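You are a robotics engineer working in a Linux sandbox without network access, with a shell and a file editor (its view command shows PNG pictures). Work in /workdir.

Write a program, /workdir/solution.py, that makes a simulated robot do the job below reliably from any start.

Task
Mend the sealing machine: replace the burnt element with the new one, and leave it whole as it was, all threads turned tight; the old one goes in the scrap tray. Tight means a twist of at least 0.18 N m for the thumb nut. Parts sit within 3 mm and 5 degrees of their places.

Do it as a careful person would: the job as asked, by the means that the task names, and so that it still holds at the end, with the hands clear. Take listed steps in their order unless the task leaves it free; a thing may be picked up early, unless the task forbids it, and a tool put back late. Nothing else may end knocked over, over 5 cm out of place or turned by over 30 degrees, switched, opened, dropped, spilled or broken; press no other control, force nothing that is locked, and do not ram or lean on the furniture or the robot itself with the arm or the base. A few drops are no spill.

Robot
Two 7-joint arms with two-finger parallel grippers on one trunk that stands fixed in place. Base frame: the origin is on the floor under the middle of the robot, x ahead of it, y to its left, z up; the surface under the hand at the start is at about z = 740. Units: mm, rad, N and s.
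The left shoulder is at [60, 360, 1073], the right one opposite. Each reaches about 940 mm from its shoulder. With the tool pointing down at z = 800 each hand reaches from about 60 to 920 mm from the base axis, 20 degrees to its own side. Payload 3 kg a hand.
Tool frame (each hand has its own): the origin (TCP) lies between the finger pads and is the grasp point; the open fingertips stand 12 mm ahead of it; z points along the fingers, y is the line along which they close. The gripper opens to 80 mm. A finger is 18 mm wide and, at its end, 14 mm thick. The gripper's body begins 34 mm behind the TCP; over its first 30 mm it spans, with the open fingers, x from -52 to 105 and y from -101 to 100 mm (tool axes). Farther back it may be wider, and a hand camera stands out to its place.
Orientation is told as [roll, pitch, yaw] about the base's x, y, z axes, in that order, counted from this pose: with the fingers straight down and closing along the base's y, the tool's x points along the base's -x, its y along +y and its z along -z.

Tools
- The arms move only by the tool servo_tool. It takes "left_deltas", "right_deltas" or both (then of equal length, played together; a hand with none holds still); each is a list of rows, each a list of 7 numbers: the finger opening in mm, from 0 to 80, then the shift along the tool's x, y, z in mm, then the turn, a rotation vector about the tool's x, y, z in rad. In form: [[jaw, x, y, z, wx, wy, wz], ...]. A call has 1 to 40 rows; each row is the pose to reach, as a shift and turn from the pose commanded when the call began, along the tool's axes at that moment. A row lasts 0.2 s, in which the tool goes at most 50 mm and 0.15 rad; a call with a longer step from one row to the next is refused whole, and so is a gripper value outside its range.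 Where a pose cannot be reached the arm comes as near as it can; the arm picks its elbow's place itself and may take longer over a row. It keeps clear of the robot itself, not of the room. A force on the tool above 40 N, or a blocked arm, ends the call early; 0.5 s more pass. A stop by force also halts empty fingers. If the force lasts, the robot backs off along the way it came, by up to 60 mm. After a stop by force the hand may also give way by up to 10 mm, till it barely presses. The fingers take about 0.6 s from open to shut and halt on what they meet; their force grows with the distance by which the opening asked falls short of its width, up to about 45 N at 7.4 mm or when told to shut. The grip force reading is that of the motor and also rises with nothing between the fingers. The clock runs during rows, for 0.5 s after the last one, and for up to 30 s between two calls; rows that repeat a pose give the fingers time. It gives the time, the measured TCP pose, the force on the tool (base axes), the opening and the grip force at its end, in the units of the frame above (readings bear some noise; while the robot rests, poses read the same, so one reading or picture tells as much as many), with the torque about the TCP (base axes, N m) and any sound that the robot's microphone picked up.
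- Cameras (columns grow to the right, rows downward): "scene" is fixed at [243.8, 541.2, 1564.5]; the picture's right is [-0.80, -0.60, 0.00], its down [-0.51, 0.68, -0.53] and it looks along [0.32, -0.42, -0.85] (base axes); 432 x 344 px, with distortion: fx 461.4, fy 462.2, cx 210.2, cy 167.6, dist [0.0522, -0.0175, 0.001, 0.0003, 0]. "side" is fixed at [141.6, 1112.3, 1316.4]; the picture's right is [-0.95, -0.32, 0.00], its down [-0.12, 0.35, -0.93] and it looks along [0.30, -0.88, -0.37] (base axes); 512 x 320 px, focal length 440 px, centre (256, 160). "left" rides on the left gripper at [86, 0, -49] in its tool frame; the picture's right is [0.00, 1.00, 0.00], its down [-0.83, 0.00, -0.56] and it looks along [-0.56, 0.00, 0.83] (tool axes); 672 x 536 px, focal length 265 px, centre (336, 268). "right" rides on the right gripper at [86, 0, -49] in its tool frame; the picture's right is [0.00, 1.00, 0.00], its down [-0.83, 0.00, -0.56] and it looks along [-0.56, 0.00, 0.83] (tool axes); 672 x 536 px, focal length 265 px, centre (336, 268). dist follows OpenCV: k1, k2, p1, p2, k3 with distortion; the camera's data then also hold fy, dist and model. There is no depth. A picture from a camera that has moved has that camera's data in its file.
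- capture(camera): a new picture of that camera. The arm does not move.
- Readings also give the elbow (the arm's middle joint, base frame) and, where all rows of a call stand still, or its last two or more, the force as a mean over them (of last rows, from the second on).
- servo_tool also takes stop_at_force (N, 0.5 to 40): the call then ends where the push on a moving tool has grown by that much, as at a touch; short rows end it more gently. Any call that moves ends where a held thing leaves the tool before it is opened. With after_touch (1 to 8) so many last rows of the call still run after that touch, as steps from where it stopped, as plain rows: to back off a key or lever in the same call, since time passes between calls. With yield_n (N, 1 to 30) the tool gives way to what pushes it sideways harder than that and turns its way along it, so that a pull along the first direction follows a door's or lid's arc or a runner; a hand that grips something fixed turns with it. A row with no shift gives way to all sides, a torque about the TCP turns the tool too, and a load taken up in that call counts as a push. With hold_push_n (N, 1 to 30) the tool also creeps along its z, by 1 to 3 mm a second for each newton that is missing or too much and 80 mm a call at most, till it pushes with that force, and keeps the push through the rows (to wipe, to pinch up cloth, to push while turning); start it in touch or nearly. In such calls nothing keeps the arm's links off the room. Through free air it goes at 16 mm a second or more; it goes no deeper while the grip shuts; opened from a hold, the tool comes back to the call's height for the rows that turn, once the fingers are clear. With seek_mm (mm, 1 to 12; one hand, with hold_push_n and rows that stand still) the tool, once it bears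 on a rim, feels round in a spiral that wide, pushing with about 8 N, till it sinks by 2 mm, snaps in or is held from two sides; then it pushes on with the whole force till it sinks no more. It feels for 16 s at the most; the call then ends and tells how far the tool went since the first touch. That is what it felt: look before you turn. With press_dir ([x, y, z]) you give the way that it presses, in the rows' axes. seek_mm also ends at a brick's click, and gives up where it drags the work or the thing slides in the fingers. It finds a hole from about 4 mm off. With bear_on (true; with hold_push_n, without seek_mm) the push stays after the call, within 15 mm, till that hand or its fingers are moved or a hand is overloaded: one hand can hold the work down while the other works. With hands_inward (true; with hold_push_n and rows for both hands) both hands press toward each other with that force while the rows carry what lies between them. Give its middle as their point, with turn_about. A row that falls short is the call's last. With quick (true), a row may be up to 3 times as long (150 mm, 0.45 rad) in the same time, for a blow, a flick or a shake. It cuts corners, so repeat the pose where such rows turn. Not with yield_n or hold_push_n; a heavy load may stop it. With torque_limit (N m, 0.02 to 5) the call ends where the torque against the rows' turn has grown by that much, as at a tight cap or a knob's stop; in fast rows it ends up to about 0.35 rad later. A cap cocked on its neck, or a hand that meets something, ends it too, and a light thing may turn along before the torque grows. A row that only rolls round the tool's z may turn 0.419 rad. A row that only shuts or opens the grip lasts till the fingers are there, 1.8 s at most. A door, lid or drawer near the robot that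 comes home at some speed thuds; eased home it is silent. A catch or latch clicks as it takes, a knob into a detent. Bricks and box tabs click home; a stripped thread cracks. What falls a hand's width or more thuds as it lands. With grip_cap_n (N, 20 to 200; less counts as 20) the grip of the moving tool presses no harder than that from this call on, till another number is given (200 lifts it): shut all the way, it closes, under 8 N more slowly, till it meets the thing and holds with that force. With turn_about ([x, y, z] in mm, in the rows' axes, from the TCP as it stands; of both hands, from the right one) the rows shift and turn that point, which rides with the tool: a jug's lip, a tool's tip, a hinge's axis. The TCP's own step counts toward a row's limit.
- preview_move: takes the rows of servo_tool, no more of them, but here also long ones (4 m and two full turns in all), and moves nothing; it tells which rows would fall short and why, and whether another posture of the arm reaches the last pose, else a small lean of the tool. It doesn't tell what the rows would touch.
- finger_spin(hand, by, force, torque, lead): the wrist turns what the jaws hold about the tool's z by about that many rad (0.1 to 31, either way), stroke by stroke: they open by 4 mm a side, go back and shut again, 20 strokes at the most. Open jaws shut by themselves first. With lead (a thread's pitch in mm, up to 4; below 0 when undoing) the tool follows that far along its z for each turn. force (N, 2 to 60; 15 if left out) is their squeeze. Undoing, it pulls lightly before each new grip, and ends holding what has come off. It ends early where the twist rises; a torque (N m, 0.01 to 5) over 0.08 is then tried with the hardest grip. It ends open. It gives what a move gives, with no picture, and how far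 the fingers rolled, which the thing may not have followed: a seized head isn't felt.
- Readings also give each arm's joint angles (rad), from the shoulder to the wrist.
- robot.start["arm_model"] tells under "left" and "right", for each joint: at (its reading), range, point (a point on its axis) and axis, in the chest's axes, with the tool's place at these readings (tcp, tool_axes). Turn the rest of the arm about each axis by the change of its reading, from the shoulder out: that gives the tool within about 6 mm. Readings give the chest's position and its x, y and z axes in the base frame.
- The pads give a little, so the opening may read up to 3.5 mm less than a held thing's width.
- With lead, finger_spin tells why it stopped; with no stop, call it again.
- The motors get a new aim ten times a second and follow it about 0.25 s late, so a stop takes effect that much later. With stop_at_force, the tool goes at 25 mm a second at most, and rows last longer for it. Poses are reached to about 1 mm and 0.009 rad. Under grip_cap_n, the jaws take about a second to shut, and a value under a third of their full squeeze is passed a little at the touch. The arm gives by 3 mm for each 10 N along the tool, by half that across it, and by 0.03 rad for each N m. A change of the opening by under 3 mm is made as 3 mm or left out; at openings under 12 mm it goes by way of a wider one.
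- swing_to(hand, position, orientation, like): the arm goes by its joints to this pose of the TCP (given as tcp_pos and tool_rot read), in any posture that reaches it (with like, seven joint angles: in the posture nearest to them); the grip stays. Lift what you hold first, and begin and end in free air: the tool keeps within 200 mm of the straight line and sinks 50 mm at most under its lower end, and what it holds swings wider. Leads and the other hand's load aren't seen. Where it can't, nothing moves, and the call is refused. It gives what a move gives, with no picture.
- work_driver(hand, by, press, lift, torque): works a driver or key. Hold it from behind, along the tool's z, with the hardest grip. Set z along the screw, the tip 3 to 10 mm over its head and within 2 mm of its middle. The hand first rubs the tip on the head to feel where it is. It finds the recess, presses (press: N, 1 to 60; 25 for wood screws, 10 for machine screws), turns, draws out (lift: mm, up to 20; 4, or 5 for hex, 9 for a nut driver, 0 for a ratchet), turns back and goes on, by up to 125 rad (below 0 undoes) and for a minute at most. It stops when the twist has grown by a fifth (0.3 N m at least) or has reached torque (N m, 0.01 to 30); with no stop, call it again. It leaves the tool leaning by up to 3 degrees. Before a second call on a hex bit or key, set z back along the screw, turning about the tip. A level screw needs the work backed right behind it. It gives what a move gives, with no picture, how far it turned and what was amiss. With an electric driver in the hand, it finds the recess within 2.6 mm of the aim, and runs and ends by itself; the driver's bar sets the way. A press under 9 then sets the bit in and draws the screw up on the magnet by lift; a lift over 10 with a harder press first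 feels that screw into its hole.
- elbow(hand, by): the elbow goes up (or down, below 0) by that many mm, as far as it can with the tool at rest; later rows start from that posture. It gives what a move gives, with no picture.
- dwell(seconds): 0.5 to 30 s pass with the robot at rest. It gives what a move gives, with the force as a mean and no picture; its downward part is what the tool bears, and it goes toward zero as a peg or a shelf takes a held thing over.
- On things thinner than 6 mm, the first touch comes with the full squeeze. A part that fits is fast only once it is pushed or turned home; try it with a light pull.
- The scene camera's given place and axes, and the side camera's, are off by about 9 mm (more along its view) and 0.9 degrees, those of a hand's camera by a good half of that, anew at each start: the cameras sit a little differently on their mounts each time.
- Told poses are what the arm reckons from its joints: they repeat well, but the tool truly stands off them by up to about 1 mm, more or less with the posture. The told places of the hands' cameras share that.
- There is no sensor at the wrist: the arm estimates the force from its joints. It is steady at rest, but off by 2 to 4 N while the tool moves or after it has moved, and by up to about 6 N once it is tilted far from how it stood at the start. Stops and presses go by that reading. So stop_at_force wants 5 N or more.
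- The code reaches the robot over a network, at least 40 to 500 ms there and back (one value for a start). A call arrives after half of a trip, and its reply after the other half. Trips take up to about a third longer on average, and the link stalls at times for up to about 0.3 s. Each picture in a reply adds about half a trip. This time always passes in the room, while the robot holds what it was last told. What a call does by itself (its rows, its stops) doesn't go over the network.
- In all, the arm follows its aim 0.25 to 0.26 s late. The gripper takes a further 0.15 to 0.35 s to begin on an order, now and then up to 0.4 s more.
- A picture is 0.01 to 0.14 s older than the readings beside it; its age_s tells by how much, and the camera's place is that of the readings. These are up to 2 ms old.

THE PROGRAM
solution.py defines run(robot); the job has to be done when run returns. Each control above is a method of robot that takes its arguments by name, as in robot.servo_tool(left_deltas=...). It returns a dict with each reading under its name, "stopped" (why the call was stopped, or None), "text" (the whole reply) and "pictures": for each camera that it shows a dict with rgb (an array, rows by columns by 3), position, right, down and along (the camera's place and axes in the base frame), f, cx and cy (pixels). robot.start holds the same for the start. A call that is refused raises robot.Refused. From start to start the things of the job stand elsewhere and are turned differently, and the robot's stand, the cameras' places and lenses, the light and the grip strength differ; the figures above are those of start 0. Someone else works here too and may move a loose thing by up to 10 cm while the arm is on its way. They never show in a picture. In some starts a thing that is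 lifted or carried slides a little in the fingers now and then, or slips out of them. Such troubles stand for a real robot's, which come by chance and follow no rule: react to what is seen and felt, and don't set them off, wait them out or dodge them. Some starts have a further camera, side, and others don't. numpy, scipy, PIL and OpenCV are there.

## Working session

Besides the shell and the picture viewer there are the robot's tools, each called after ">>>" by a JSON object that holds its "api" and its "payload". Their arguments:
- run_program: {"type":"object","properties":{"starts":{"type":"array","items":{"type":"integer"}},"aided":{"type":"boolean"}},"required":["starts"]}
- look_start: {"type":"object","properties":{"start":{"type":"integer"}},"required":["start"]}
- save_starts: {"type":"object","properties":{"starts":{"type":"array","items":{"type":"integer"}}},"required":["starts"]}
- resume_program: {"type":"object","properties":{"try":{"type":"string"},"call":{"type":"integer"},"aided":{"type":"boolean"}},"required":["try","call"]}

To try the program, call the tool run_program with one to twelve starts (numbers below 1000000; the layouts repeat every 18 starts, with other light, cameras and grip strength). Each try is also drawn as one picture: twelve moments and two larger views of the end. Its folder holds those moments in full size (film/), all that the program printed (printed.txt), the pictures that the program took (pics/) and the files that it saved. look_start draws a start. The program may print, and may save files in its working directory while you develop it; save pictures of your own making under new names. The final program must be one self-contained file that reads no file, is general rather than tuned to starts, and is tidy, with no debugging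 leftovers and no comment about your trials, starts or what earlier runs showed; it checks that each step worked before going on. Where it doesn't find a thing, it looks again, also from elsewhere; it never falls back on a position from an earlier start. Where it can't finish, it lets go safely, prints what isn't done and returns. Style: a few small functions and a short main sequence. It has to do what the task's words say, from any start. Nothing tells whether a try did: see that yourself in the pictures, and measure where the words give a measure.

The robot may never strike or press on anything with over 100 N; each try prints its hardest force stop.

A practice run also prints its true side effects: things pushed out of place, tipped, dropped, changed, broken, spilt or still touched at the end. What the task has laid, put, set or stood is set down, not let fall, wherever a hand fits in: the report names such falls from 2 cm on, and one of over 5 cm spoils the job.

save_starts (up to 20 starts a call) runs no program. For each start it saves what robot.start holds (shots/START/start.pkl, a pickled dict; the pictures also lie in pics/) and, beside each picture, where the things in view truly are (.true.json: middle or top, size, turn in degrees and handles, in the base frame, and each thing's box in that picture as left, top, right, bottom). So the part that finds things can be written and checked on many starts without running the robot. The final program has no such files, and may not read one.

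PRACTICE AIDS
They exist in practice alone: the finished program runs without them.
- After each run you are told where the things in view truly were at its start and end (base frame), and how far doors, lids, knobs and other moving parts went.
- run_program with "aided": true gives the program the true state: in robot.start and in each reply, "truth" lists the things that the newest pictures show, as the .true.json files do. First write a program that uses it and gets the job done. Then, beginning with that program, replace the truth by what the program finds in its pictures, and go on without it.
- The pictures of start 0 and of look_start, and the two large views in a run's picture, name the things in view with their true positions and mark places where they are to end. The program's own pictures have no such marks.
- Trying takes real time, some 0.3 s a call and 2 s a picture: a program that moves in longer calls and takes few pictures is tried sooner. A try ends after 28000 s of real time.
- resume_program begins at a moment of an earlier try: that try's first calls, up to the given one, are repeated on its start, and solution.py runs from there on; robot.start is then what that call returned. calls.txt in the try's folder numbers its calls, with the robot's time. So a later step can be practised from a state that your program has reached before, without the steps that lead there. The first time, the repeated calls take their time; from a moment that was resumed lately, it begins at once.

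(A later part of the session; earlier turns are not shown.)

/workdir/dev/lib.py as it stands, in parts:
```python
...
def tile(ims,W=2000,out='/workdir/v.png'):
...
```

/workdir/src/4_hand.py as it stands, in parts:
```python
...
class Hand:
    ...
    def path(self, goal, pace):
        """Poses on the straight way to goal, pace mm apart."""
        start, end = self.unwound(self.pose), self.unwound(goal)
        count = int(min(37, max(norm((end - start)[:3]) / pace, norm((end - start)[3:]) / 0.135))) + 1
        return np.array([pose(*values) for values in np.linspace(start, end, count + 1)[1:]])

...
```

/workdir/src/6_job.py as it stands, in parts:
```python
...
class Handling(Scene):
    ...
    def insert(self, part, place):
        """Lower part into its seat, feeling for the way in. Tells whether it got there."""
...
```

```bash
cd /workdir; sed -n 271,540p src/6_*; echo ------; cat dev/build.sh dev/patch.py dev/res.sh dev/xf.py dev/xd.py dev/lib.py dev/ed.py
```

```text
        self.approach(hand, self.grasp_pose(part), part.width + 20)
        self.measure(hand.look(), part, spread)
        hand.move(self.grasp_pose(part), 3, stop_at_force=8)
        self.measure(hand.look(), part, spread)
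        miss = (hand.pose - self.grasp_pose(part))[:3, 3]
        if max(norm(miss[:2]), miss[2]) > 4:
            part.astray = part.carrier is None
            raise Trouble(f"the fingers did not get round the {part.name}")
        hand.settle(self.grasp_pose(part), 40)

    def lift(self, part, offset):
        """Raise a part that has been gripped, and that lies at offset in the fingers."""
        hand = part.hand
        gripped = -5 < hand.width - part.width < (10 if part.astray else 3)
        if not gripped or hand.rise(3, 1, stop_at_force=18):
            hand.grip(hand.width + 12)
            part.astray = part.carrier is None
            raise Trouble(f"the {part.name} does not come up")
        if part.carrier is None and part.pose[2, 3] < TABLE + 8:
            self.chart.bare |= part.covers(GRID, 30) & ~self.chart.unknown
        part.put(part.nearest(hand.pose @ offset, hand.pose), hand)
        hand.rise(part.entry, 3)
        hand.rise(CARRY - hand.pose[2, 3], 25)

    def take(self, part):
        if part.pose[2, 2] < 0:
            self.turn_over(part)
        if part.astray:
            return self.retrieve(part)
        self.reach_for(part)
        if part in self.nuts and part.carrier is self.machine:
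            self.unscrew(part)
        else:
            part.hand.grip(0, part.squeeze)
        x, _, z = (inv(part.hand.pose) @ part.pose)[:3, 3]
        self.lift(part, inv(part.grip) if part in self.nuts else pose(x, 0, z))

    def look_round(self, part):
        """Find a part that has gone astray, from three sides of where it is thought to be."""
        hand, (x, y), views = part.hand, part.pose[:2, 3], []
        for yaw in hand.posture(part.pose)[1] + hand.side * np.pi / 4 + np.array([-1, 0, 1]):
            stands = np.array([pose(x, y, CARRY + 50, yaw) @ pose(-back) for back in (20, 60, 100)])
            hand.travel(stands[np.minimum(self.chart.room(hand, stands), 20).argmax()])
            views.append(hand.look())
        if not self.spot_fallen(views, part):
            self.search(hand, part)
            raise Trouble(f"the {part.name} was not near by")
        seat = self.machine.pose @ part.seat
        if part.apart(seat, part.nearest(part.pose, seat)) < 7:
            part.put(part.nearest(part.pose, seat), self.machine)

    def retrieve(self, part):
        """Pick up a part that has gone astray, in whatever way the fingers get at it."""
        hand, (grasp, opening) = part.hand, self.chart.free_grip(part)
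        hand.travel(level(grasp, CARRY))
        self.approach(hand, grasp, opening)
        hand.move(grasp, 3, stop_at_force=8)
        if norm((hand.pose - grasp)[:3, 3]) > 8:
            raise Trouble(f"the fingers did not get round the {part.name}")
        hand.grip(0, part.squeeze)
        self.lift(part, inv(grasp) @ part.pose)
        self.inspect(part, ASKEW)

    def turn_over(self, arm):
        """Lift the press arm by the ends of its pin till it hangs, and lay it down the other way."""
        hand, pin = arm.hand, level(arm.pose @ PIN, TABLE)
        way = np.array([pin @ pose(x, 0, z) for x, z in SOMERSAULT])
        first, *way, last = max(way, way @ HALF_TURN, key=lambda w: self.chart.room(hand, w).min())
        hand.travel(level(first, CARRY))
        self.approach(hand, first, 76)
        hand.move(first, 3, stop_at_force=8)
        hand.grip(0, 20)
        if abs(hand.width - 59) > 4:
            raise Trouble(f"the fingers missed the pin of the {arm.name}")
        for place in way:
            hand.move(place, 10)
        hand.move(last, 2, stop_at_force=6)
        hand.grip(76)
        arm.put(level(pin @ pose(SOMERSAULT[-1][0], yaw=np.pi) @ inv(PIN), TABLE))
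        self.find(arm)

    def bring(self, part, place, carrier):
        """Carry part to just above place."""
        hand, above = part.hand, place @ part.hold()
        above[2, 3] = CARRY
        (hand.move if self.chart.lets_through(part, hand.path(above, 30)) else hand.travel)(above)
        for height in part.entry + 8, part.entry + 2:
            self.inspect(part, SLID)
            if carrier and norm(coords(part.offset)[4:]) > 0.11:
                raise Trouble(f"the {part.name} has swung in the fingers")
            if hand.move(pose(z=height) @ place @ part.hold(), 5, stop_at_force=10):
                raise Trouble(f"something is in the way of the {part.name}")

    def lower(self, part, place):
        """Lower part till it touches. Tells how far from the height of place it then is."""
        hand, goal = part.hand, place @ part.hold()
        hand.settle(goal, part.high[0])
        hand.rise((goal - hand.pose)[2, 3] - 8, 1, stop_at_force=6)
        return abs(hand.pose - goal)[2, 3]

    def insert(self, part, place):
        """Lower part into its seat, feeling for the way in. Tells whether it got there."""
        hand, goal = part.hand, place @ part.hold()
        if part is self.arm:
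            hand.move(pose(z=27) @ goal, 2, stop_at_force=10)
            hand.settle(goal, part.high[0])
            hand.wiggle_down((hand.pose - goal)[2, 3] - 17)
            return self.lower(part, place) < 6.5
        gap = self.lower(part, place)
        for _ in range(2):
            if gap > 2.5:
                hand.feel_in()
                gap = abs(hand.pose - goal)[2, 3]
        return gap < 3.5

    def set_down(self, part, place, carrier=None):
        """Carry part to place, lower it till it rests there, and let go."""
        hand = part.hand
        self.bring(part, place, carrier)
        if carrier is None:
            self.lower(part, place)
        jammed = carrier is not None and not self.insert(part, place)
        if jammed or not self.holds(part):
            hand.rise(part.entry, 4)
            raise Trouble(f"the {part.name} does not go down")
        hand.grip(hand.width + 10, part.squeeze)
        rolled = abs(coords(part.pose)[5]) > 0.35
        part.put(place, carrier)
        part.astray = rolled
        if part in self.nuts and carrier:
            self.run_down(part)
        hand.move(hand.pose @ pose(z=30), 10)

    def unscrew(self, nut):
        """Turn a nut till a light pull lifts it. It stays in the fingers."""
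        hand, middle = nut.hand, self.grasp_pose(nut)
        turns = np.clip((nut.seat - nut.offset)[2, 3], 0, THREAD) + 0.4
        for _ in range(10):
            hand.twirl(middle, turns, nut.width)
            before = hand.pose
            hand.rise(3, 1, stop_at_force=12)
            if (hand.pose - before)[2, 3] > 1.6:
                return
            turns = 0.7
        raise Trouble("a thumb nut does not come off")

    def run_down(self, nut):
        """Screw a nut down till it all but bears: tightened alone, it would tip the frame up."""
        nut.hand.twirl(self.grasp_pose(nut), 0.5 - THREAD, nut.width)
        nut.hand.grip(nut.width + 8)
        nut.offset = nut.home

    def check_seat(self, view, part):
        self.measure(view, part)
        if part.apart(part.home, part.offset) > 2.8:
            raise Trouble(f"the {part.name} does not sit right")
        part.offset = part.home


class Bench(Handling):
    """The steps of the job. Each checks its result, and can be begun anew after trouble."""

    def survey(self):
        """Calibrate both cameras on the machine, and find the new element and the tray."""
        self.withdraw()
        for hand, thing in zip(self.hands, (self.new, self.tray)):
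            view = hand.look()
            hand.cast = table_colour(view)
            hand.front[0] = np.clip(Chart(view, []).edge + 110, 420, 560)
            persist(self.calibrate, hand)
            self.search(hand, thing)
            hand.travel(hand.home)
        self.rest.put(level(self.new.pose, TABLE))

    def prepare(self, part):
        """Clear the bench of both hands, chart the table, and find part if it has gone astray."""
        self.withdraw()
        view = part.hand.look()
        self.chart = Chart(view, self.known())
        if part.astray:
            self.look_round(part)
            self.chart = Chart(view, self.known())

    def park(self, part):
        """Lay part on the table, where it is easy to pick up again."""
        if not self.holds(part):
            self.prepare(part)
            self.take(part)
        self.set_down(part, self.chart.free_place(part))
        if part.astray:
            raise Trouble(f"the {part.name} may not be upright yet")
        self.find(part)

    def in_tray(self, part):
        ends = apply(part.pose, [part.low, part.high])
        return self.tray.covers(ends).all() and ends[:, 2].max() < TABLE + 24

    def scrap(self, part):
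        hand, tray = part.hand, self.tray
        spots = np.array([turn @ pose(x, 0, 4) for x in (0, 12, -12) for turn in tray.turns()])

        def room(grip):
            return np.minimum(self.chart.room(hand, tray.pose @ spots @ grip), 30)

        if not self.holds(part):
            self.prepare(part)
            if self.in_tray(part):
                return
            if not part.astray:
                grips = [pose(x, 0, 14.5) for x in (0, 30, -30, 65)]
                part.grip = max(grips, key=lambda grip: room(grip).max())
            self.take(part)
        grip = inv(part.offset)
        self.locate(hand, tray, spots[room(grip).argmax()] @ grip)
        self.set_down(part, tray.pose @ spots[room(grip).argmax()])
        part.astray = True
        self.measure(self.locate(hand, tray, inv(tray.pose) @ hand.pose), part)
        if not self.in_tray(part):
            raise Trouble(f"the {part.name} is not in the tray")

    def refit(self, part):
        if self.holds(part) or part.astray:
            self.park(part)
        self.prepare(part)
        self.find_seat(part)
        self.take(part)
        self.set_down(part, self.machine.pose @ part.seat, self.machine)
        self.check_seat(self.find_seat(part), part)

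    def tighten(self, nut):
        if nut.carrier is not self.machine or (nut.offset - nut.home)[2, 3] > 2.8:
            self.refit(nut)
        self.withdraw()
        self.reach_for(nut)
        hand, middle = nut.hand, self.grasp_pose(nut)
        for _ in range(8):
            hand.twirl(middle, -0.5, nut.width)
            hand.grip(nut.width + 8)
            hand.move(middle @ pose(yaw=0.4))
            if hand.wrench(TIGHT):
                hand.move(middle)
                nut.offset = level(nut.offset, nut.home[2, 3])
                return self.check_seat(hand.look(), nut)
        raise Trouble("a thumb nut does not get tight")

    def finish(self):
        """Put down whatever is still in the fingers, and take the hands away."""
        for part in filter(self.holds, self.parts):
            persist(self.park, part, tries=3)
        self.withdraw()


def run(robot):
    bench = Bench(robot)
    fittings = [bench.arm, *bench.nuts, bench.frame, bench.cover]
    steps = [(bench.park, part) for part in fittings] + [(bench.scrap, bench.old)]
    steps += [(bench.refit, part) for part in [bench.new, *fittings[:0:-1]]]
    steps += [(bench.tighten, nut) for nut in bench.nuts] + [(bench.refit, bench.arm)]
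    try:
        bench.survey()
        while steps:
            persist(*steps[0])
            steps.pop(0)
    except (Trouble, robot.Refused) as trouble:
        left = ", ".join(f"{step.__name__} the {part.name}" for step, part in steps)
        print(f"Stopped: {trouble}. Not done: {left}.")
    try:
        bench.finish()
    except (Trouble, robot.Refused) as trouble:
        print(f"The hands are not clear: {trouble}.")
------
cd /workdir; cat src/[1-6]_*.py > solution.py; [ "$1" = clean ] || cat dev/patch.py >> solution.py; python3 -c "import solution" 


# ---- development logging
import pickle, time, traceback
np.set_printoptions(suppress=True, precision=2, linewidth=200)
_S = np.array([1, 1, 1, 1e3, 1e3, 1e3]); _st = dict(n=0, calls=0, t=0, bench=None)
def _log(*a):
    with open('log.txt', 'a') as f: print(*a, file=f)
def _c(m): return ' '.join(f'{v:.1f}' for v in coords(m)[:3]) + ' | ' + ' '.join(f'{v:.0f}' for v in coords(m)[3:] * 1e3)
class _Robot:
    def __init__(s, r): s.r, s.start, s.Refused = r, r.start, r.Refused
    def servo_tool(s, **k):
        o = s.r.servo_tool(**k); _st['calls'] += 1; _st['t'] = o['time']; h = 'left' if 'left_deltas' in k else 'right'
        x = [l for l in o['text'].split('\n') if not l.startswith(('left', 'right', 'chest', 'time', 'stops so far', 'head pan'))]
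        _log(f"  c{_st['calls']} t{o['time']:.0f} {h[0]} n{len(k[h+'_deltas'])}", {a: b for a, b in k.items() if 'deltas' not in a} or '', o[h+'_tcp_pos'], o[h+'_tool_rot'][::-1], 'w', o[h+'_width'], 'F', o[h+'_force'], 'Tz', o[h+'_wrist_torque'][2], 'j3', o[h+'_joint angles'][2], 'ey', round(o[h+'_elbow'][1]), ('X ' + ' '.join(x)[:200]) if ''.join(x) else '')
        return o
    def swing_to(s, **k):
        h = k['hand']
        try: o = s.r.swing_to(**k)
        except s.Refused as e: _log('!! REFUSED swing', k, e); raise
        _st['calls'] += 1
        x = [l for l in o['text'].split('\n') if not l.startswith(('left', 'right', 'chest', 'time', 'stops so far', 'head pan'))]
        _log(f"  c{_st['calls']} t{o['time']:.0f} {h[0]} swing", o[h+'_tcp_pos'], 'j3', o[h+'_joint angles'][2], 'ey', round(o[h+'_elbow'][1]), ('X ' + ' '.join(x)[:200]) if ''.join(x) else ''); return o
    def finger_spin(s, **k):
        o = s.r.finger_spin(**k); _st['calls'] += 1; h = k['hand']
        x = [l for l in o['text'].split('\n') if not l.startswith(('left', 'right', 'chest', 'time', 'stops so far', 'head pan'))]
        _log(f"  c{_st['calls']} t{o['time']:.0f} {h[0]} spin", o[h+'_tcp_pos'], o[h+'_tool_rot'][2], 'X ' + ' '.join(x)[:200]); return o
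    def dwell(s, **k): _st['calls'] += 1; return s.r.dwell(**k)
    def capture(s, **k):
        o = s.r.capture(**k); _st['calls'] += 1; _st['truth'] = o.get('truth'); return o
_look = Hand.look
def look(self):
    v = _look(self); _st['n'] += 1; v.n = _st['n']; b = _st['bench']
    pic = dict(rgb=cv2.imencode('.png', v.rgb)[1], f=v.focal, cx=v.centre[0], cy=v.centre[1], position=v.told[:3, 3], right=v.told[:3, 0], down=v.told[:3, 1], along=v.told[:3, 2])
    pickle.dump(dict(pic=pic, pose=self.pose, width=self.width, mount=self.mount, cast=self.cast, truth=_st['truth'], hand=self.name, state=_state(b)), open(f'v{v.n}.pkl', 'wb'))
    _log(f"LOOK v{v.n} c{_st['calls']} {self.name}", _c(self.pose)); return v
Hand.look = look
def _all(b): return [b.machine, b.tray, b.rest, *b.parts]
def _state(b):
    return dict(things=[(None if t.carrier is None else t.carrier.name, None if t.offset is None else t.offset.tolist()) for t in _all(b)], grip=b.old.grip.tolist(), astray=[p.astray for p in b.parts], front=[h.front.tolist() for h in b.hands],
                hands=[(h.mount.tolist(), list(map(float, h.cast)), h.bracket.tolist(), float(h.jaw)) for h in b.hands])
_fit = fit
def fit(views, guess, pieces, spread, others=()):
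    p, q = _fit(views, guess, pieces, spread, others); view = views[0]
    if spread is FALLEN or (spread is SLID or spread is ASKEW) and q < .6: return p, q
    name = [t.name for t in _all(_st['bench']) if t.solids is pieces[0][1]][-1]
    _log(f"   FIT v{view.n} {name} s{spread[0]:.0f} q{q:.2f} at", _c(p), ' d', _c(inv(guess) @ p)); return p, q
def _traced(name):
    f = getattr(Bench, name)
    def g(self, *a):
        _st['bench'] = self
        _log(f"== {name} {getattr(a[0], 'name', '') if a else ''} c{_st['calls']} t{_st['t']:.0f} cpu{time.process_time():.0f}")
        if name in ('park', 'scrap', 'refit', 'tighten'): pickle.dump(_state(self), open(f"s{_st['calls']}.pkl", 'wb'))
        try: return f(self, *a)
        except Trouble as e: _log('!! TROUBLE', name, e); raise
        finally:
            if a and isinstance(a[0], Part) and a[0].offset is not None: _log('   ->', name, getattr(a[0].carrier, 'name', None), _c(a[0].offset))
    g.__name__ = name; setattr(Bench, name, g)
for _n in 'survey calibrate park scrap refit take tighten retrieve set_down'.split(): _traced(_n)
_run = run
def run(robot):
    try: _run(_Robot(robot))
    except Exception: _log(traceback.format_exc()); raise
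    _log('END', _st['t'], _st['calls'], time.process_time())
# usage: res.sh statefile skip count [extra.py]
cd /workdir; cat src/[1-6]_*.py dev/patch.py > solution.py; python3 -c "print('STATE =',repr(open('$1','rb').read())); print('SKIP, COUNT = $2, $3')" >> solution.py; cat dev/xr.py $4 >> solution.py; python3 -c "import solution"
_sf=Bench.spot_fallen
def spot_fallen(self,views,part):
    t0=time.process_time(); r=_sf(self,views,part)
    ts=[t for t in (_st['truth'] or []) if t['name']==part.name and 'centre' in t]
    _log('## FALLEN',r,part.name,f'v{views[0].n}',_c(part.pose@pose(*(part.low+part.high)/2)),'true',[(t['centre'],t['yaw'],t['tilt']) for t in ts],f'{time.process_time()-t0:.0f}s'); return r
Bench.spot_fallen=spot_fallen

# practice only: let go of a carried part now and then, to exercise the recovery
_rng=[None]; _arm={}; _done=set()
_lift=Bench.lift
def lift(self,part,offset):
    if _rng[0] is None: _rng[0]=np.random.default_rng(int(self.machine.pose[0,3]*1000)%100000)
    key=(id(part),part.carrier is None); _arm.clear()
    if key not in _done and not part.astray and _rng[0].random()<CHANCE.get(part.name,.3): _arm.update(part=part,rows=int(_rng[0].integers(6,32)))
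    _done.add(key); return _lift(self,part,offset)
Bench.lift=lift
_play=Hand.play
def play(self,steps,jaws=None,**o):
    p=_arm.get('part')
    if p is None or p.carrier is not self or jaws is not None: return _play(self,steps,jaws,**o)
    n=_arm['rows']
    if n>=len(steps): _arm['rows']-=len(steps); return _play(self,steps,jaws,**o)
    _arm.clear(); steps=list(steps)[:n+3]
    _play(self,steps,[self.jaw]*n+[self.width+8]*(len(steps)-n),**o); self.grip(self.width); self.rise(25); self.grip(0)
    _log('## DROPPED',p.name,_c(self.pose)); raise Trouble('dropped '+p.name)
Hand.play=play
_sf=Bench.spot_fallen
def spot_fallen(self,views,part):
    t0=time.process_time(); r=_sf(self,views,part)
    ts=[t for t in (_st['truth'] or []) if t['name']==part.name and 'centre' in t]
    _log('## FALLEN',r,part.name,f'v{views[0].n}',_c(part.pose@pose(*(part.low+part.high)/2)),'true',[(t['centre'],t['yaw'],t['tilt']) for t in ts],f'{time.process_time()-t0:.0f}s'); return r
Bench.spot_fallen=spot_fallen
import sys,glob,pickle,types
for f in sorted(glob.glob('/workdir/src/[1-6]_*.py')): exec(compile(open(f).read(),f,'exec'))
np.set_printoptions(suppress=True,precision=2,linewidth=170)
S=np.array([1,1,1,1e3,1e3,1e3])
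def loadv(f,mount=np.eye(4),w=80,cast=(0,0)):
    d=pickle.load(open('/workdir/runs/'+f+'.pkl','rb'))
    P=d['pose'] if 'pose' in d else np.block([[d['R']@np.diag([-1,1,-1]),d['p'][:,None]],[0,0,0,1]])
    h=types.SimpleNamespace(pose=P,width=d.get('width',w),mount=d.get('mount',mount),cast=np.array(d.get('cast',cast),float))
    if d['pic']['rgb'].ndim<3: d['pic']['rgb']=cv2.imdecode(d['pic']['rgb'],1)
    v=View(d['pic'],h); v.truth=d.get('truth'); v.d=d; return v
def draw(v,bodies,others=(),z=2,crop=True):
    pts=v.project(v.outline(bodies,others)[0])[0]; im=v.rgb[...,::-1]
    lo,hi=(np.maximum(pts.min(0)-12,0).astype(int),np.minimum(pts.max(0)+12,[672,536]).astype(int)) if crop else (np.array([0,0]),np.array([672,536]))
    im=cv2.resize(im[lo[1]:hi[1],lo[0]:hi[0]],None,fx=z,fy=z,interpolation=cv2.INTER_CUBIC)
    for q in (pts-lo+.5)*z-.5: cv2.circle(im,(int(q[0]*16),int(q[1]*16)),14,(0,255,0),-1,cv2.LINE_AA,4)
    return im[::-1,::-1]
def tile(ims,W=2000,out='/workdir/v.png'):
    rows=[];cur=[];w=0
    for im in ims:
        if w+im.shape[1]>W and cur: rows.append(cur); cur=[]; w=0
        cur.append(im); w+=im.shape[1]
    rows.append(cur); W=max(sum(i.shape[1] for i in r) for r in rows); o_=[]
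    for r in rows:
        h=max(i.shape[0] for i in r); o=np.zeros((h,W,3),np.uint8); x=0
        for i in r: o[:i.shape[0],x:x+i.shape[1]]=i; x+=i.shape[1]
        o_.append(o)
    cv2.imwrite(out,np.vstack(o_))
def tr(v,name): return [t for t in v.truth if t['name']==name and 'centre' in t]
WHOLE=[(pose(),MACHINE),(pose(),COVER),(pose(z=2),FRAME),(pose(117,0,5),NUT),(pose(-117,0,5),NUT),(pose(z=13,yaw=np.pi),ARM)]
def fake():
    d={}
    for h in ('left','right'): d.update({h+'_tcp_pos':[400,0,1000],h+'_tool_rot':[0,0,0],h+'_width':80,h+'_wrist_torque':[0,0,0],h+'_joint angles':[0]*7})
    d['pictures']={h:dict(position=[0,0,0],right=[1,0,0],down=[0,1,0],along=[0,0,1]) for h in ('left','right')}
    return types.SimpleNamespace(start=d)
def allof(b): return [b.machine,b.tray,b.rest,*b.parts]
def restore(b,st):
    who={'left':b.hands[0],'right':b.hands[1],'machine':b.machine,None:None}
    for t,(c,o) in zip(allof(b),st['things']): t.carrier=who[c]; t.offset=None if o is None else np.array(o)
    b.old.grip=np.array(st['grip'])
    for h,(m,c,br,j) in zip(b.hands,st['hands']): h.mount,h.cast,h.bracket,h.jaw=np.array(m),np.array(c),np.array(br),j
def lb(run,n):
    v=loadv(f'{run}/v{n}'); b=Bench(fake()); restore(b,v.d['state']); h=b.hands[v.d['hand']=='right']; h.pose,h.width=v.d['pose'],v.d['width']; v.hand=h; v.n=n; return b,v
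def show(b,v,things,z=1,crop=False):
    return draw(v,[(t.pose,t.solids) for t in things],[(t.pose,t.solids) for t in b.known() if t not in things],z=z,crop=crop)
def c(m): return ' '.join(f'{v:.1f}' for v in coords(m)[:3]) + ' | ' + ' '.join(f'{v:.0f}' for v in coords(m)[3:] * 1e3)
def sub(f,a,b):
    f='/workdir/src/'+{'1':'1_head','2':'2_shapes','3':'3_vision','4':'4_hand','5':'5_table','6':'6_job'}[str(f)]+'.py'
    s=open(f).read(); assert s.count(a)==1,(f,a,s.count(a)); open(f,'w').write(s.replace(a,b))
```

```bash
cd /workdir; ls runs | tail -30 | tr '\n' ' '; ls dev; cat dev/xr.py; cat dev/lg.py; cat dev/mv.py; ls runs/037_start46 | head -5; ls runs/037_start46/*.pkl | grep /s | tr '\n' ' '
```

```text
031_start10 032_start22 032_start23 032_start25 032_start28 032_start29 032_start30 033_start25 034_start34 034_start35 034_start36 034_start37 034_start38 034_start39 034_start40 034_start41 034_start42 034_start43 035_start38 036_start38 037_start44 037_start45 037_start46 037_start47 037_start48 037_start49 037_start50 037_start51 037_start52 037_start53 P1.pkl
P2.pkl
P3.pkl
R9.pkl
base.py
build.sh
cal011.pkl
dr.py
e1.py
e2.py
e3.py
e4.py
e5.py
e6.py
e7.py
e8.py
eb.py
ed.py
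exp.sh
fit1.py
fit2.py
fit3.py
fit4.py
g1.py
ih.py
ik.py
lg.py
lib.py
meas.py
mont.py
mv.py
patch.py
raw.py
res.sh
sl.py
src_022
src_026
src_032
src_034
src_036
t1.py
t10.py
t2.py
t3.py
t4.py
t5.py
t6.py
t7.py
t8.py
t9.py
tb.py
util.py
x1.py
x2.py
xd.py
xf.py
xr.py

# resume from a saved state: skip SKIP steps, do COUNT steps
def _restore(b):
    st=pickle.loads(STATE); _st['bench']=b
    who={'left':b.hands[0],'right':b.hands[1],'machine':b.machine,None:None}
    for t,(c,o) in zip(_all(b),st['things']): t.carrier=who[c]; t.offset=None if o is None else np.array(o)
    for h,(m,c,br,j) in zip(b.hands,st['hands']): h.mount,h.cast,h.bracket,h.jaw=np.array(m),np.array(c),np.array(br),j
    for p,a in zip(b.parts,st.get('astray',[False]*9)): p.astray=a
    for h,f in zip(b.hands,st.get('front',[[480,300,900],[480,-250,900]])): h.front=np.array(f)
    if any(p.astray for p in b.parts):
        h=[p.hand for p in b.parts if p.astray][0]; b.withdraw(); b.chart=Chart(h.look(),b.known())
Bench.survey=_restore
_persist=persist; _k=[0]
def persist(action,*a,**k):
    if action.__name__ in ('park','scrap','refit','tighten'):
        _k[0]+=1
        if not SKIP<_k[0]<=SKIP+COUNT: return
    return _persist(action,*a,**k)
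_run2=run
def run(robot):
    robot.start['pictures']={h:dict(position=[0,0,0],right=[1,0,0],down=[0,1,0],along=[0,0,1]) for h in ('left','right')}
    _run2(robot)
import sys,re
# lg.py RUN MODE FROM TO ; modes: s steps, f fits and contacts, a all
run=sys.argv[1]; mode=sys.argv[2] if len(sys.argv)>2 else 'f'; a=int(sys.argv[3]) if len(sys.argv)>3 else 0; b=int(sys.argv[4]) if len(sys.argv)>4 else 10**9
c=0
for l in open(f'/workdir/runs/{run}/log.txt'):
    l=l.rstrip(); m=re.search(r'\bc(\d+)\b',l)
    if m: c=int(m[1])
    if not a<=c<=b: continue
    if l.startswith('  c'):
        if mode!='a' and not (' X ' in l or 'stop_at' in l or 'hold_push' in l or 'grip_cap' in l): continue
        l=re.sub(r"[\[\],{}']",'',l).replace('stop_at_force:','saf').replace('grip_cap_n:','cap').replace('the force on the tool changed by as much as was asked','touch')
        l=re.sub(r'; the comm.*','',l); l=re.sub(r' Tz \S+ j3 \S+ ey -?\d+','',l); l=re.sub(r'stopped in row (\d+) \(\w+ hand\):',r'r\1',l); l=re.sub(r' t\d+ ',' ',l)[:170]
    if l.startswith('LOOK') and mode!='a': continue
    if mode=='s' and ('FIT' in l or l.startswith('  c')): continue
    m=re.search(r'FIT.* s20 q(\S+)',l)
    if m and float(m[1])<.45: continue
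    print(re.sub(' +',' ',l.replace('FIT ','')))
# list jumps of loose parts between consecutive views while not held
import sys,glob,pickle,re,os,numpy as np
for d in sorted(glob.glob('/workdir/runs/'+sys.argv[1])):
    if not os.path.exists(d+'/log.txt'): continue
    n=1; last={}
    while os.path.exists(f'{d}/v{n}.pkl'):
        v=pickle.load(open(f'{d}/v{n}.pkl','rb')); st=v.get('state')
        if not st: break
        names=['sealing machine','scrap tray','spares rest','press arm','thumb nut','thumb nut','clamp frame','tape cover','burnt element','new element']
        for k,(name,(car,off)) in enumerate(zip(names,st['things'])):
            ts=[t for t in v['truth'] or [] if t['name']==name and 'centre' in t]
            if car is not None or off is None or (k>2 and st.get('astray',[0]*9)[k-3] and k not in last): last.pop(k,None); continue
            if name=='thumb nut': ts=[t for t in ts if np.hypot(*(np.array(t['centre'][:2])-np.array(off)[:2,3]))<120 and t['centre'][2]<800]
            if not ts: continue
            t=ts[0]
            if k in last and np.linalg.norm(np.subtract(t['centre'],last[k][1]['centre']))>12:
                a=last[k][1]; print(d.split('/')[-1],name,f'v{last[k][0]}->v{n}',a['centre'],a['yaw'],a['tilt'],'->',t['centre'],t['yaw'],t['tilt'],'hand',v['pose'][:3,3].round())
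            last[k]=(n,t)
        n+=1
calls.txt
film
film.png
log.txt
pics
runs/037_start46/s111.pkl runs/037_start46/s161.pkl runs/037_start46/s196.pkl runs/037_start46/s227.pkl runs/037_start46/s264.pkl runs/037_start46/s30.pkl runs/037_start46/s305.pkl runs/037_start46/s342.pkl runs/037_start46/s381.pkl runs/037_start46/s425.pkl runs/037_start46/s476.pkl runs/037_start46/s520.pkl runs/037_start46/s551.pkl runs/037_start46/s580.pkl runs/037_start46/s595.pkl runs/037_start46/s636.pkl runs/037_start46/s650.pkl runs/037_start46/s66.pkl runs/037_start46/s665.pkl runs/037_start46/s680.pkl runs/037_start46/s695.pkl runs/037_start46/s710.pkl runs/037_start46/s725.pkl runs/037_start46/s726.pkl 
```

```bash
cd /workdir; python3 dev/mv.py '03[2-7]*' 2>&1 | cut -c1-200; python3 - <<'E'
import sys; sys.path.insert(0,'dev')
import cv2,glob
from lib import tile
ims=[]
for r in (44,45,46,47,48,49,50,53):
    fs=sorted(glob.glob(f'runs/037_start{r}/film/*'))
    if r==44: print(fs)
    ims.append(cv2.imread(fs[5]))
print(ims[0].shape)
tile([cv2.resize(i,(500,int(500*i.shape[0]/i.shape[1]))) for i in ims],2000)
E
```

```text
032_start22 press arm v53->v54 [662.0, -391.0, 763.0] 165.0 0 -> [667.0, -351.0, 761.0] -173.0 51 hand [ 386. -340. 1110.]
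032_start23 clamp frame v93->v94 [815.0, 378.0, 747.0] -66.0 1 -> [455.0, 332.0, 758.0] -43.0 13 hand [ 385.  340. 1110.]
032_start25 new element v80->v81 [541.0, 326.0, 760.0] -4.0 0 -> [550.0, 184.0, 744.0] 27.0 0 hand [ 385.  340. 1110.]
032_start25 press arm v151->v152 [621.0, -375.0, 763.0] -159.0 0 -> [566.0, -337.0, 761.0] -157.0 51 hand [ 386. -340. 1110.]
032_start29 sealing machine v25->v26 [477.0, 47.0, 795.0] -101.0 0 -> [478.0, 54.0, 837.0] -101.0 17 hand [507. 178. 904.]
032_start29 sealing machine v26->v27 [478.0, 54.0, 837.0] -101.0 17 -> [404.0, -414.0, 795.0] -106.0 0 hand [ 386. -340. 1110.]
032_start29 scrap tray v25->v27 [515.0, -300.0, 752.0] -108.0 0 -> [534.0, -471.0, 752.0] -39.0 0 hand [ 386. -340. 1110.]
032_start29 sealing machine v30->v31 [404.0, -414.0, 795.0] -106.0 0 -> [413.0, -405.0, 795.0] -109.0 0 hand [ 386. -340. 1110.]
032_start29 sealing machine v34->v35 [413.0, -405.0, 795.0] -109.0 0 -> [414.0, -395.0, 839.0] -108.0 17 hand [ 459. -276.  904.]
032_start29 sealing machine v35->v36 [414.0, -395.0, 839.0] -108.0 17 -> [428.0, -364.0, 795.0] -109.0 0 hand [ 386. -340. 1110.]
032_start29 sealing machine v39->v40 [428.0, -364.0, 795.0] -109.0 0 -> [429.0, -356.0, 840.0] -109.0 18 hand [ 477. -236.  904.]
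032_start29 sealing machine v40->v41 [429.0, -356.0, 840.0] -109.0 18 -> [531.0, -253.0, 795.0] -126.0 0 hand [ 386. -340. 1110.]
032_start29 sealing machine v44->v45 [531.0, -253.0, 795.0] -126.0 0 -> [534.0, -246.0, 837.0] -125.0 16 hand [ 613. -145.  899.]
032_start29 sealing machine v45->v46 [534.0, -246.0, 837.0] -125.0 16 -> [358.0, -310.0, 832.0] -95.0 16 hand [ 373. -179.  898.]
032_start29 sealing machine v46->v47 [358.0, -310.0, 832.0] -95.0 16 -> [366.0, -303.0, 795.0] -96.0 0 hand [ 386. -340. 1110.]
032_start29 sealing machine v50->v51 [366.0, -303.0, 795.0] -96.0 0 -> [364.0, -294.0, 839.0] -97.0 18 hand [ 384. -167.  905.]
032_start29 sealing machine v51->v52 [364.0, -294.0, 839.0] -97.0 18 -> [453.0, -260.0, 795.0] -126.0 0 hand [ 386. -339. 1110.]
032_start30 new element v70->v71 [599.0, 348.0, 760.0] 14.0 0 -> [600.0, 328.0, 760.0] 2.0 0 hand [ 386.  340. 1110.]
034_start35 clamp frame v72->v73 [450.0, 607.0, 745.0] -75.0 0 -> [397.0, 609.0, 745.0] -77.0 0 hand [444. 633. 822.]
034_start37 press arm v106->v107 [568.0, -467.0, 763.0] 179.0 0 -> [568.0, -454.0, 763.0] -173.0 0 hand [ 386. -341. 1110.]
034_start38 press arm v123->v124 [678.0, -404.0, 763.0] -177.0 0 -> [645.0, -362.0, 760.0] -177.0 178 hand [ 686. -404.  822.]
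034_start39 tape cover v65->v66 [468.0, 169.0, 746.0] -141.0 0 -> [424.0, 119.0, 746.0] -141.0 0 hand [468. 168. 765.]
034_start41 tape cover v65->v66 [366.0, 517.0, 746.0] 21.0 0 -> [362.0, 584.0, 746.0] 17.0 0 hand [367. 517. 757.]
034_start43 clamp frame v73->v74 [455.0, 530.0, 745.0] -68.0 0 -> [441.0, 590.0, 745.0] -68.0 0 hand [445. 555. 754.]
035_start38 press arm v12->v13 [645.0, -362.0, 760.0] -177.0 178 -> [536.0, -368.0, 920.0] 3.0 88 hand [ 537. -368. 1075.]
035_start38 press arm v14->v15 [530.0, -370.0, 920.0] 5.0 87 -> [543.0, -369.0, 905.0] 4.0 87 hand [ 548. -368. 1060.]
036_start38 press arm v12->v13 [645.0, -362.0, 760.0] -177.0 178 -> [668.0, -361.0, 763.0] 3.0 0 hand [ 736. -357.  899.]
037_start46 press arm v114->v115 [740.0, -402.0, 763.0] -142.0 0 -> [737.0, -448.0, 760.0] -144.0 178 hand [ 745. -399.  821.]
037_start47 tape cover v67->v68 [682.0, 269.0, 746.0] -95.0 0 -> [662.0, 197.0, 746.0] -95.0 0 hand [683. 270. 765.]
037_start47 tape cover v87->v92 [659.0, 285.0, 746.0] 67.0 0 -> [687.0, 274.0, 746.0] 71.0 180 hand [ 386.  340. 1110.]
037_start48 press arm v129->v130 [691.0, -401.0, 763.0] 180.0 0 -> [718.0, -461.0, 760.0] -179.0 178 hand [ 701. -403.  823.]
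037_start50 tape cover v66->v67 [635.0, 280.0, 746.0] 16.0 0 -> [554.0, 223.0, 746.0] 16.0 0 hand [635. 279. 821.]
037_start53 new element v67->v68 [479.0, 366.0, 760.0] -13.0 0 -> [450.0, 212.0, 747.0] -36.0 96 hand [ 386.  340. 1110.]
['runs/037_start44/film/00_0s.png', 'runs/037_start44/film/01_47s.png', 'runs/037_start44/film/02_108s.png', 'runs/037_start44/film/03_157s.png', 'runs/037_start44/film/04_264s.png', 'runs/037_start44/film/05_390s.png', 'runs/037_start44/film/06_625s.png', 'runs/037_start44/film/07_861s.png', 'runs/037_start44/film/08_1069s.png', 'runs/037_start44/film/09_1271s.png', 'runs/037_start44/film/10_1569s.png', 'runs/037_start44/film/11_1741s.png']
(400, 640, 3)
```

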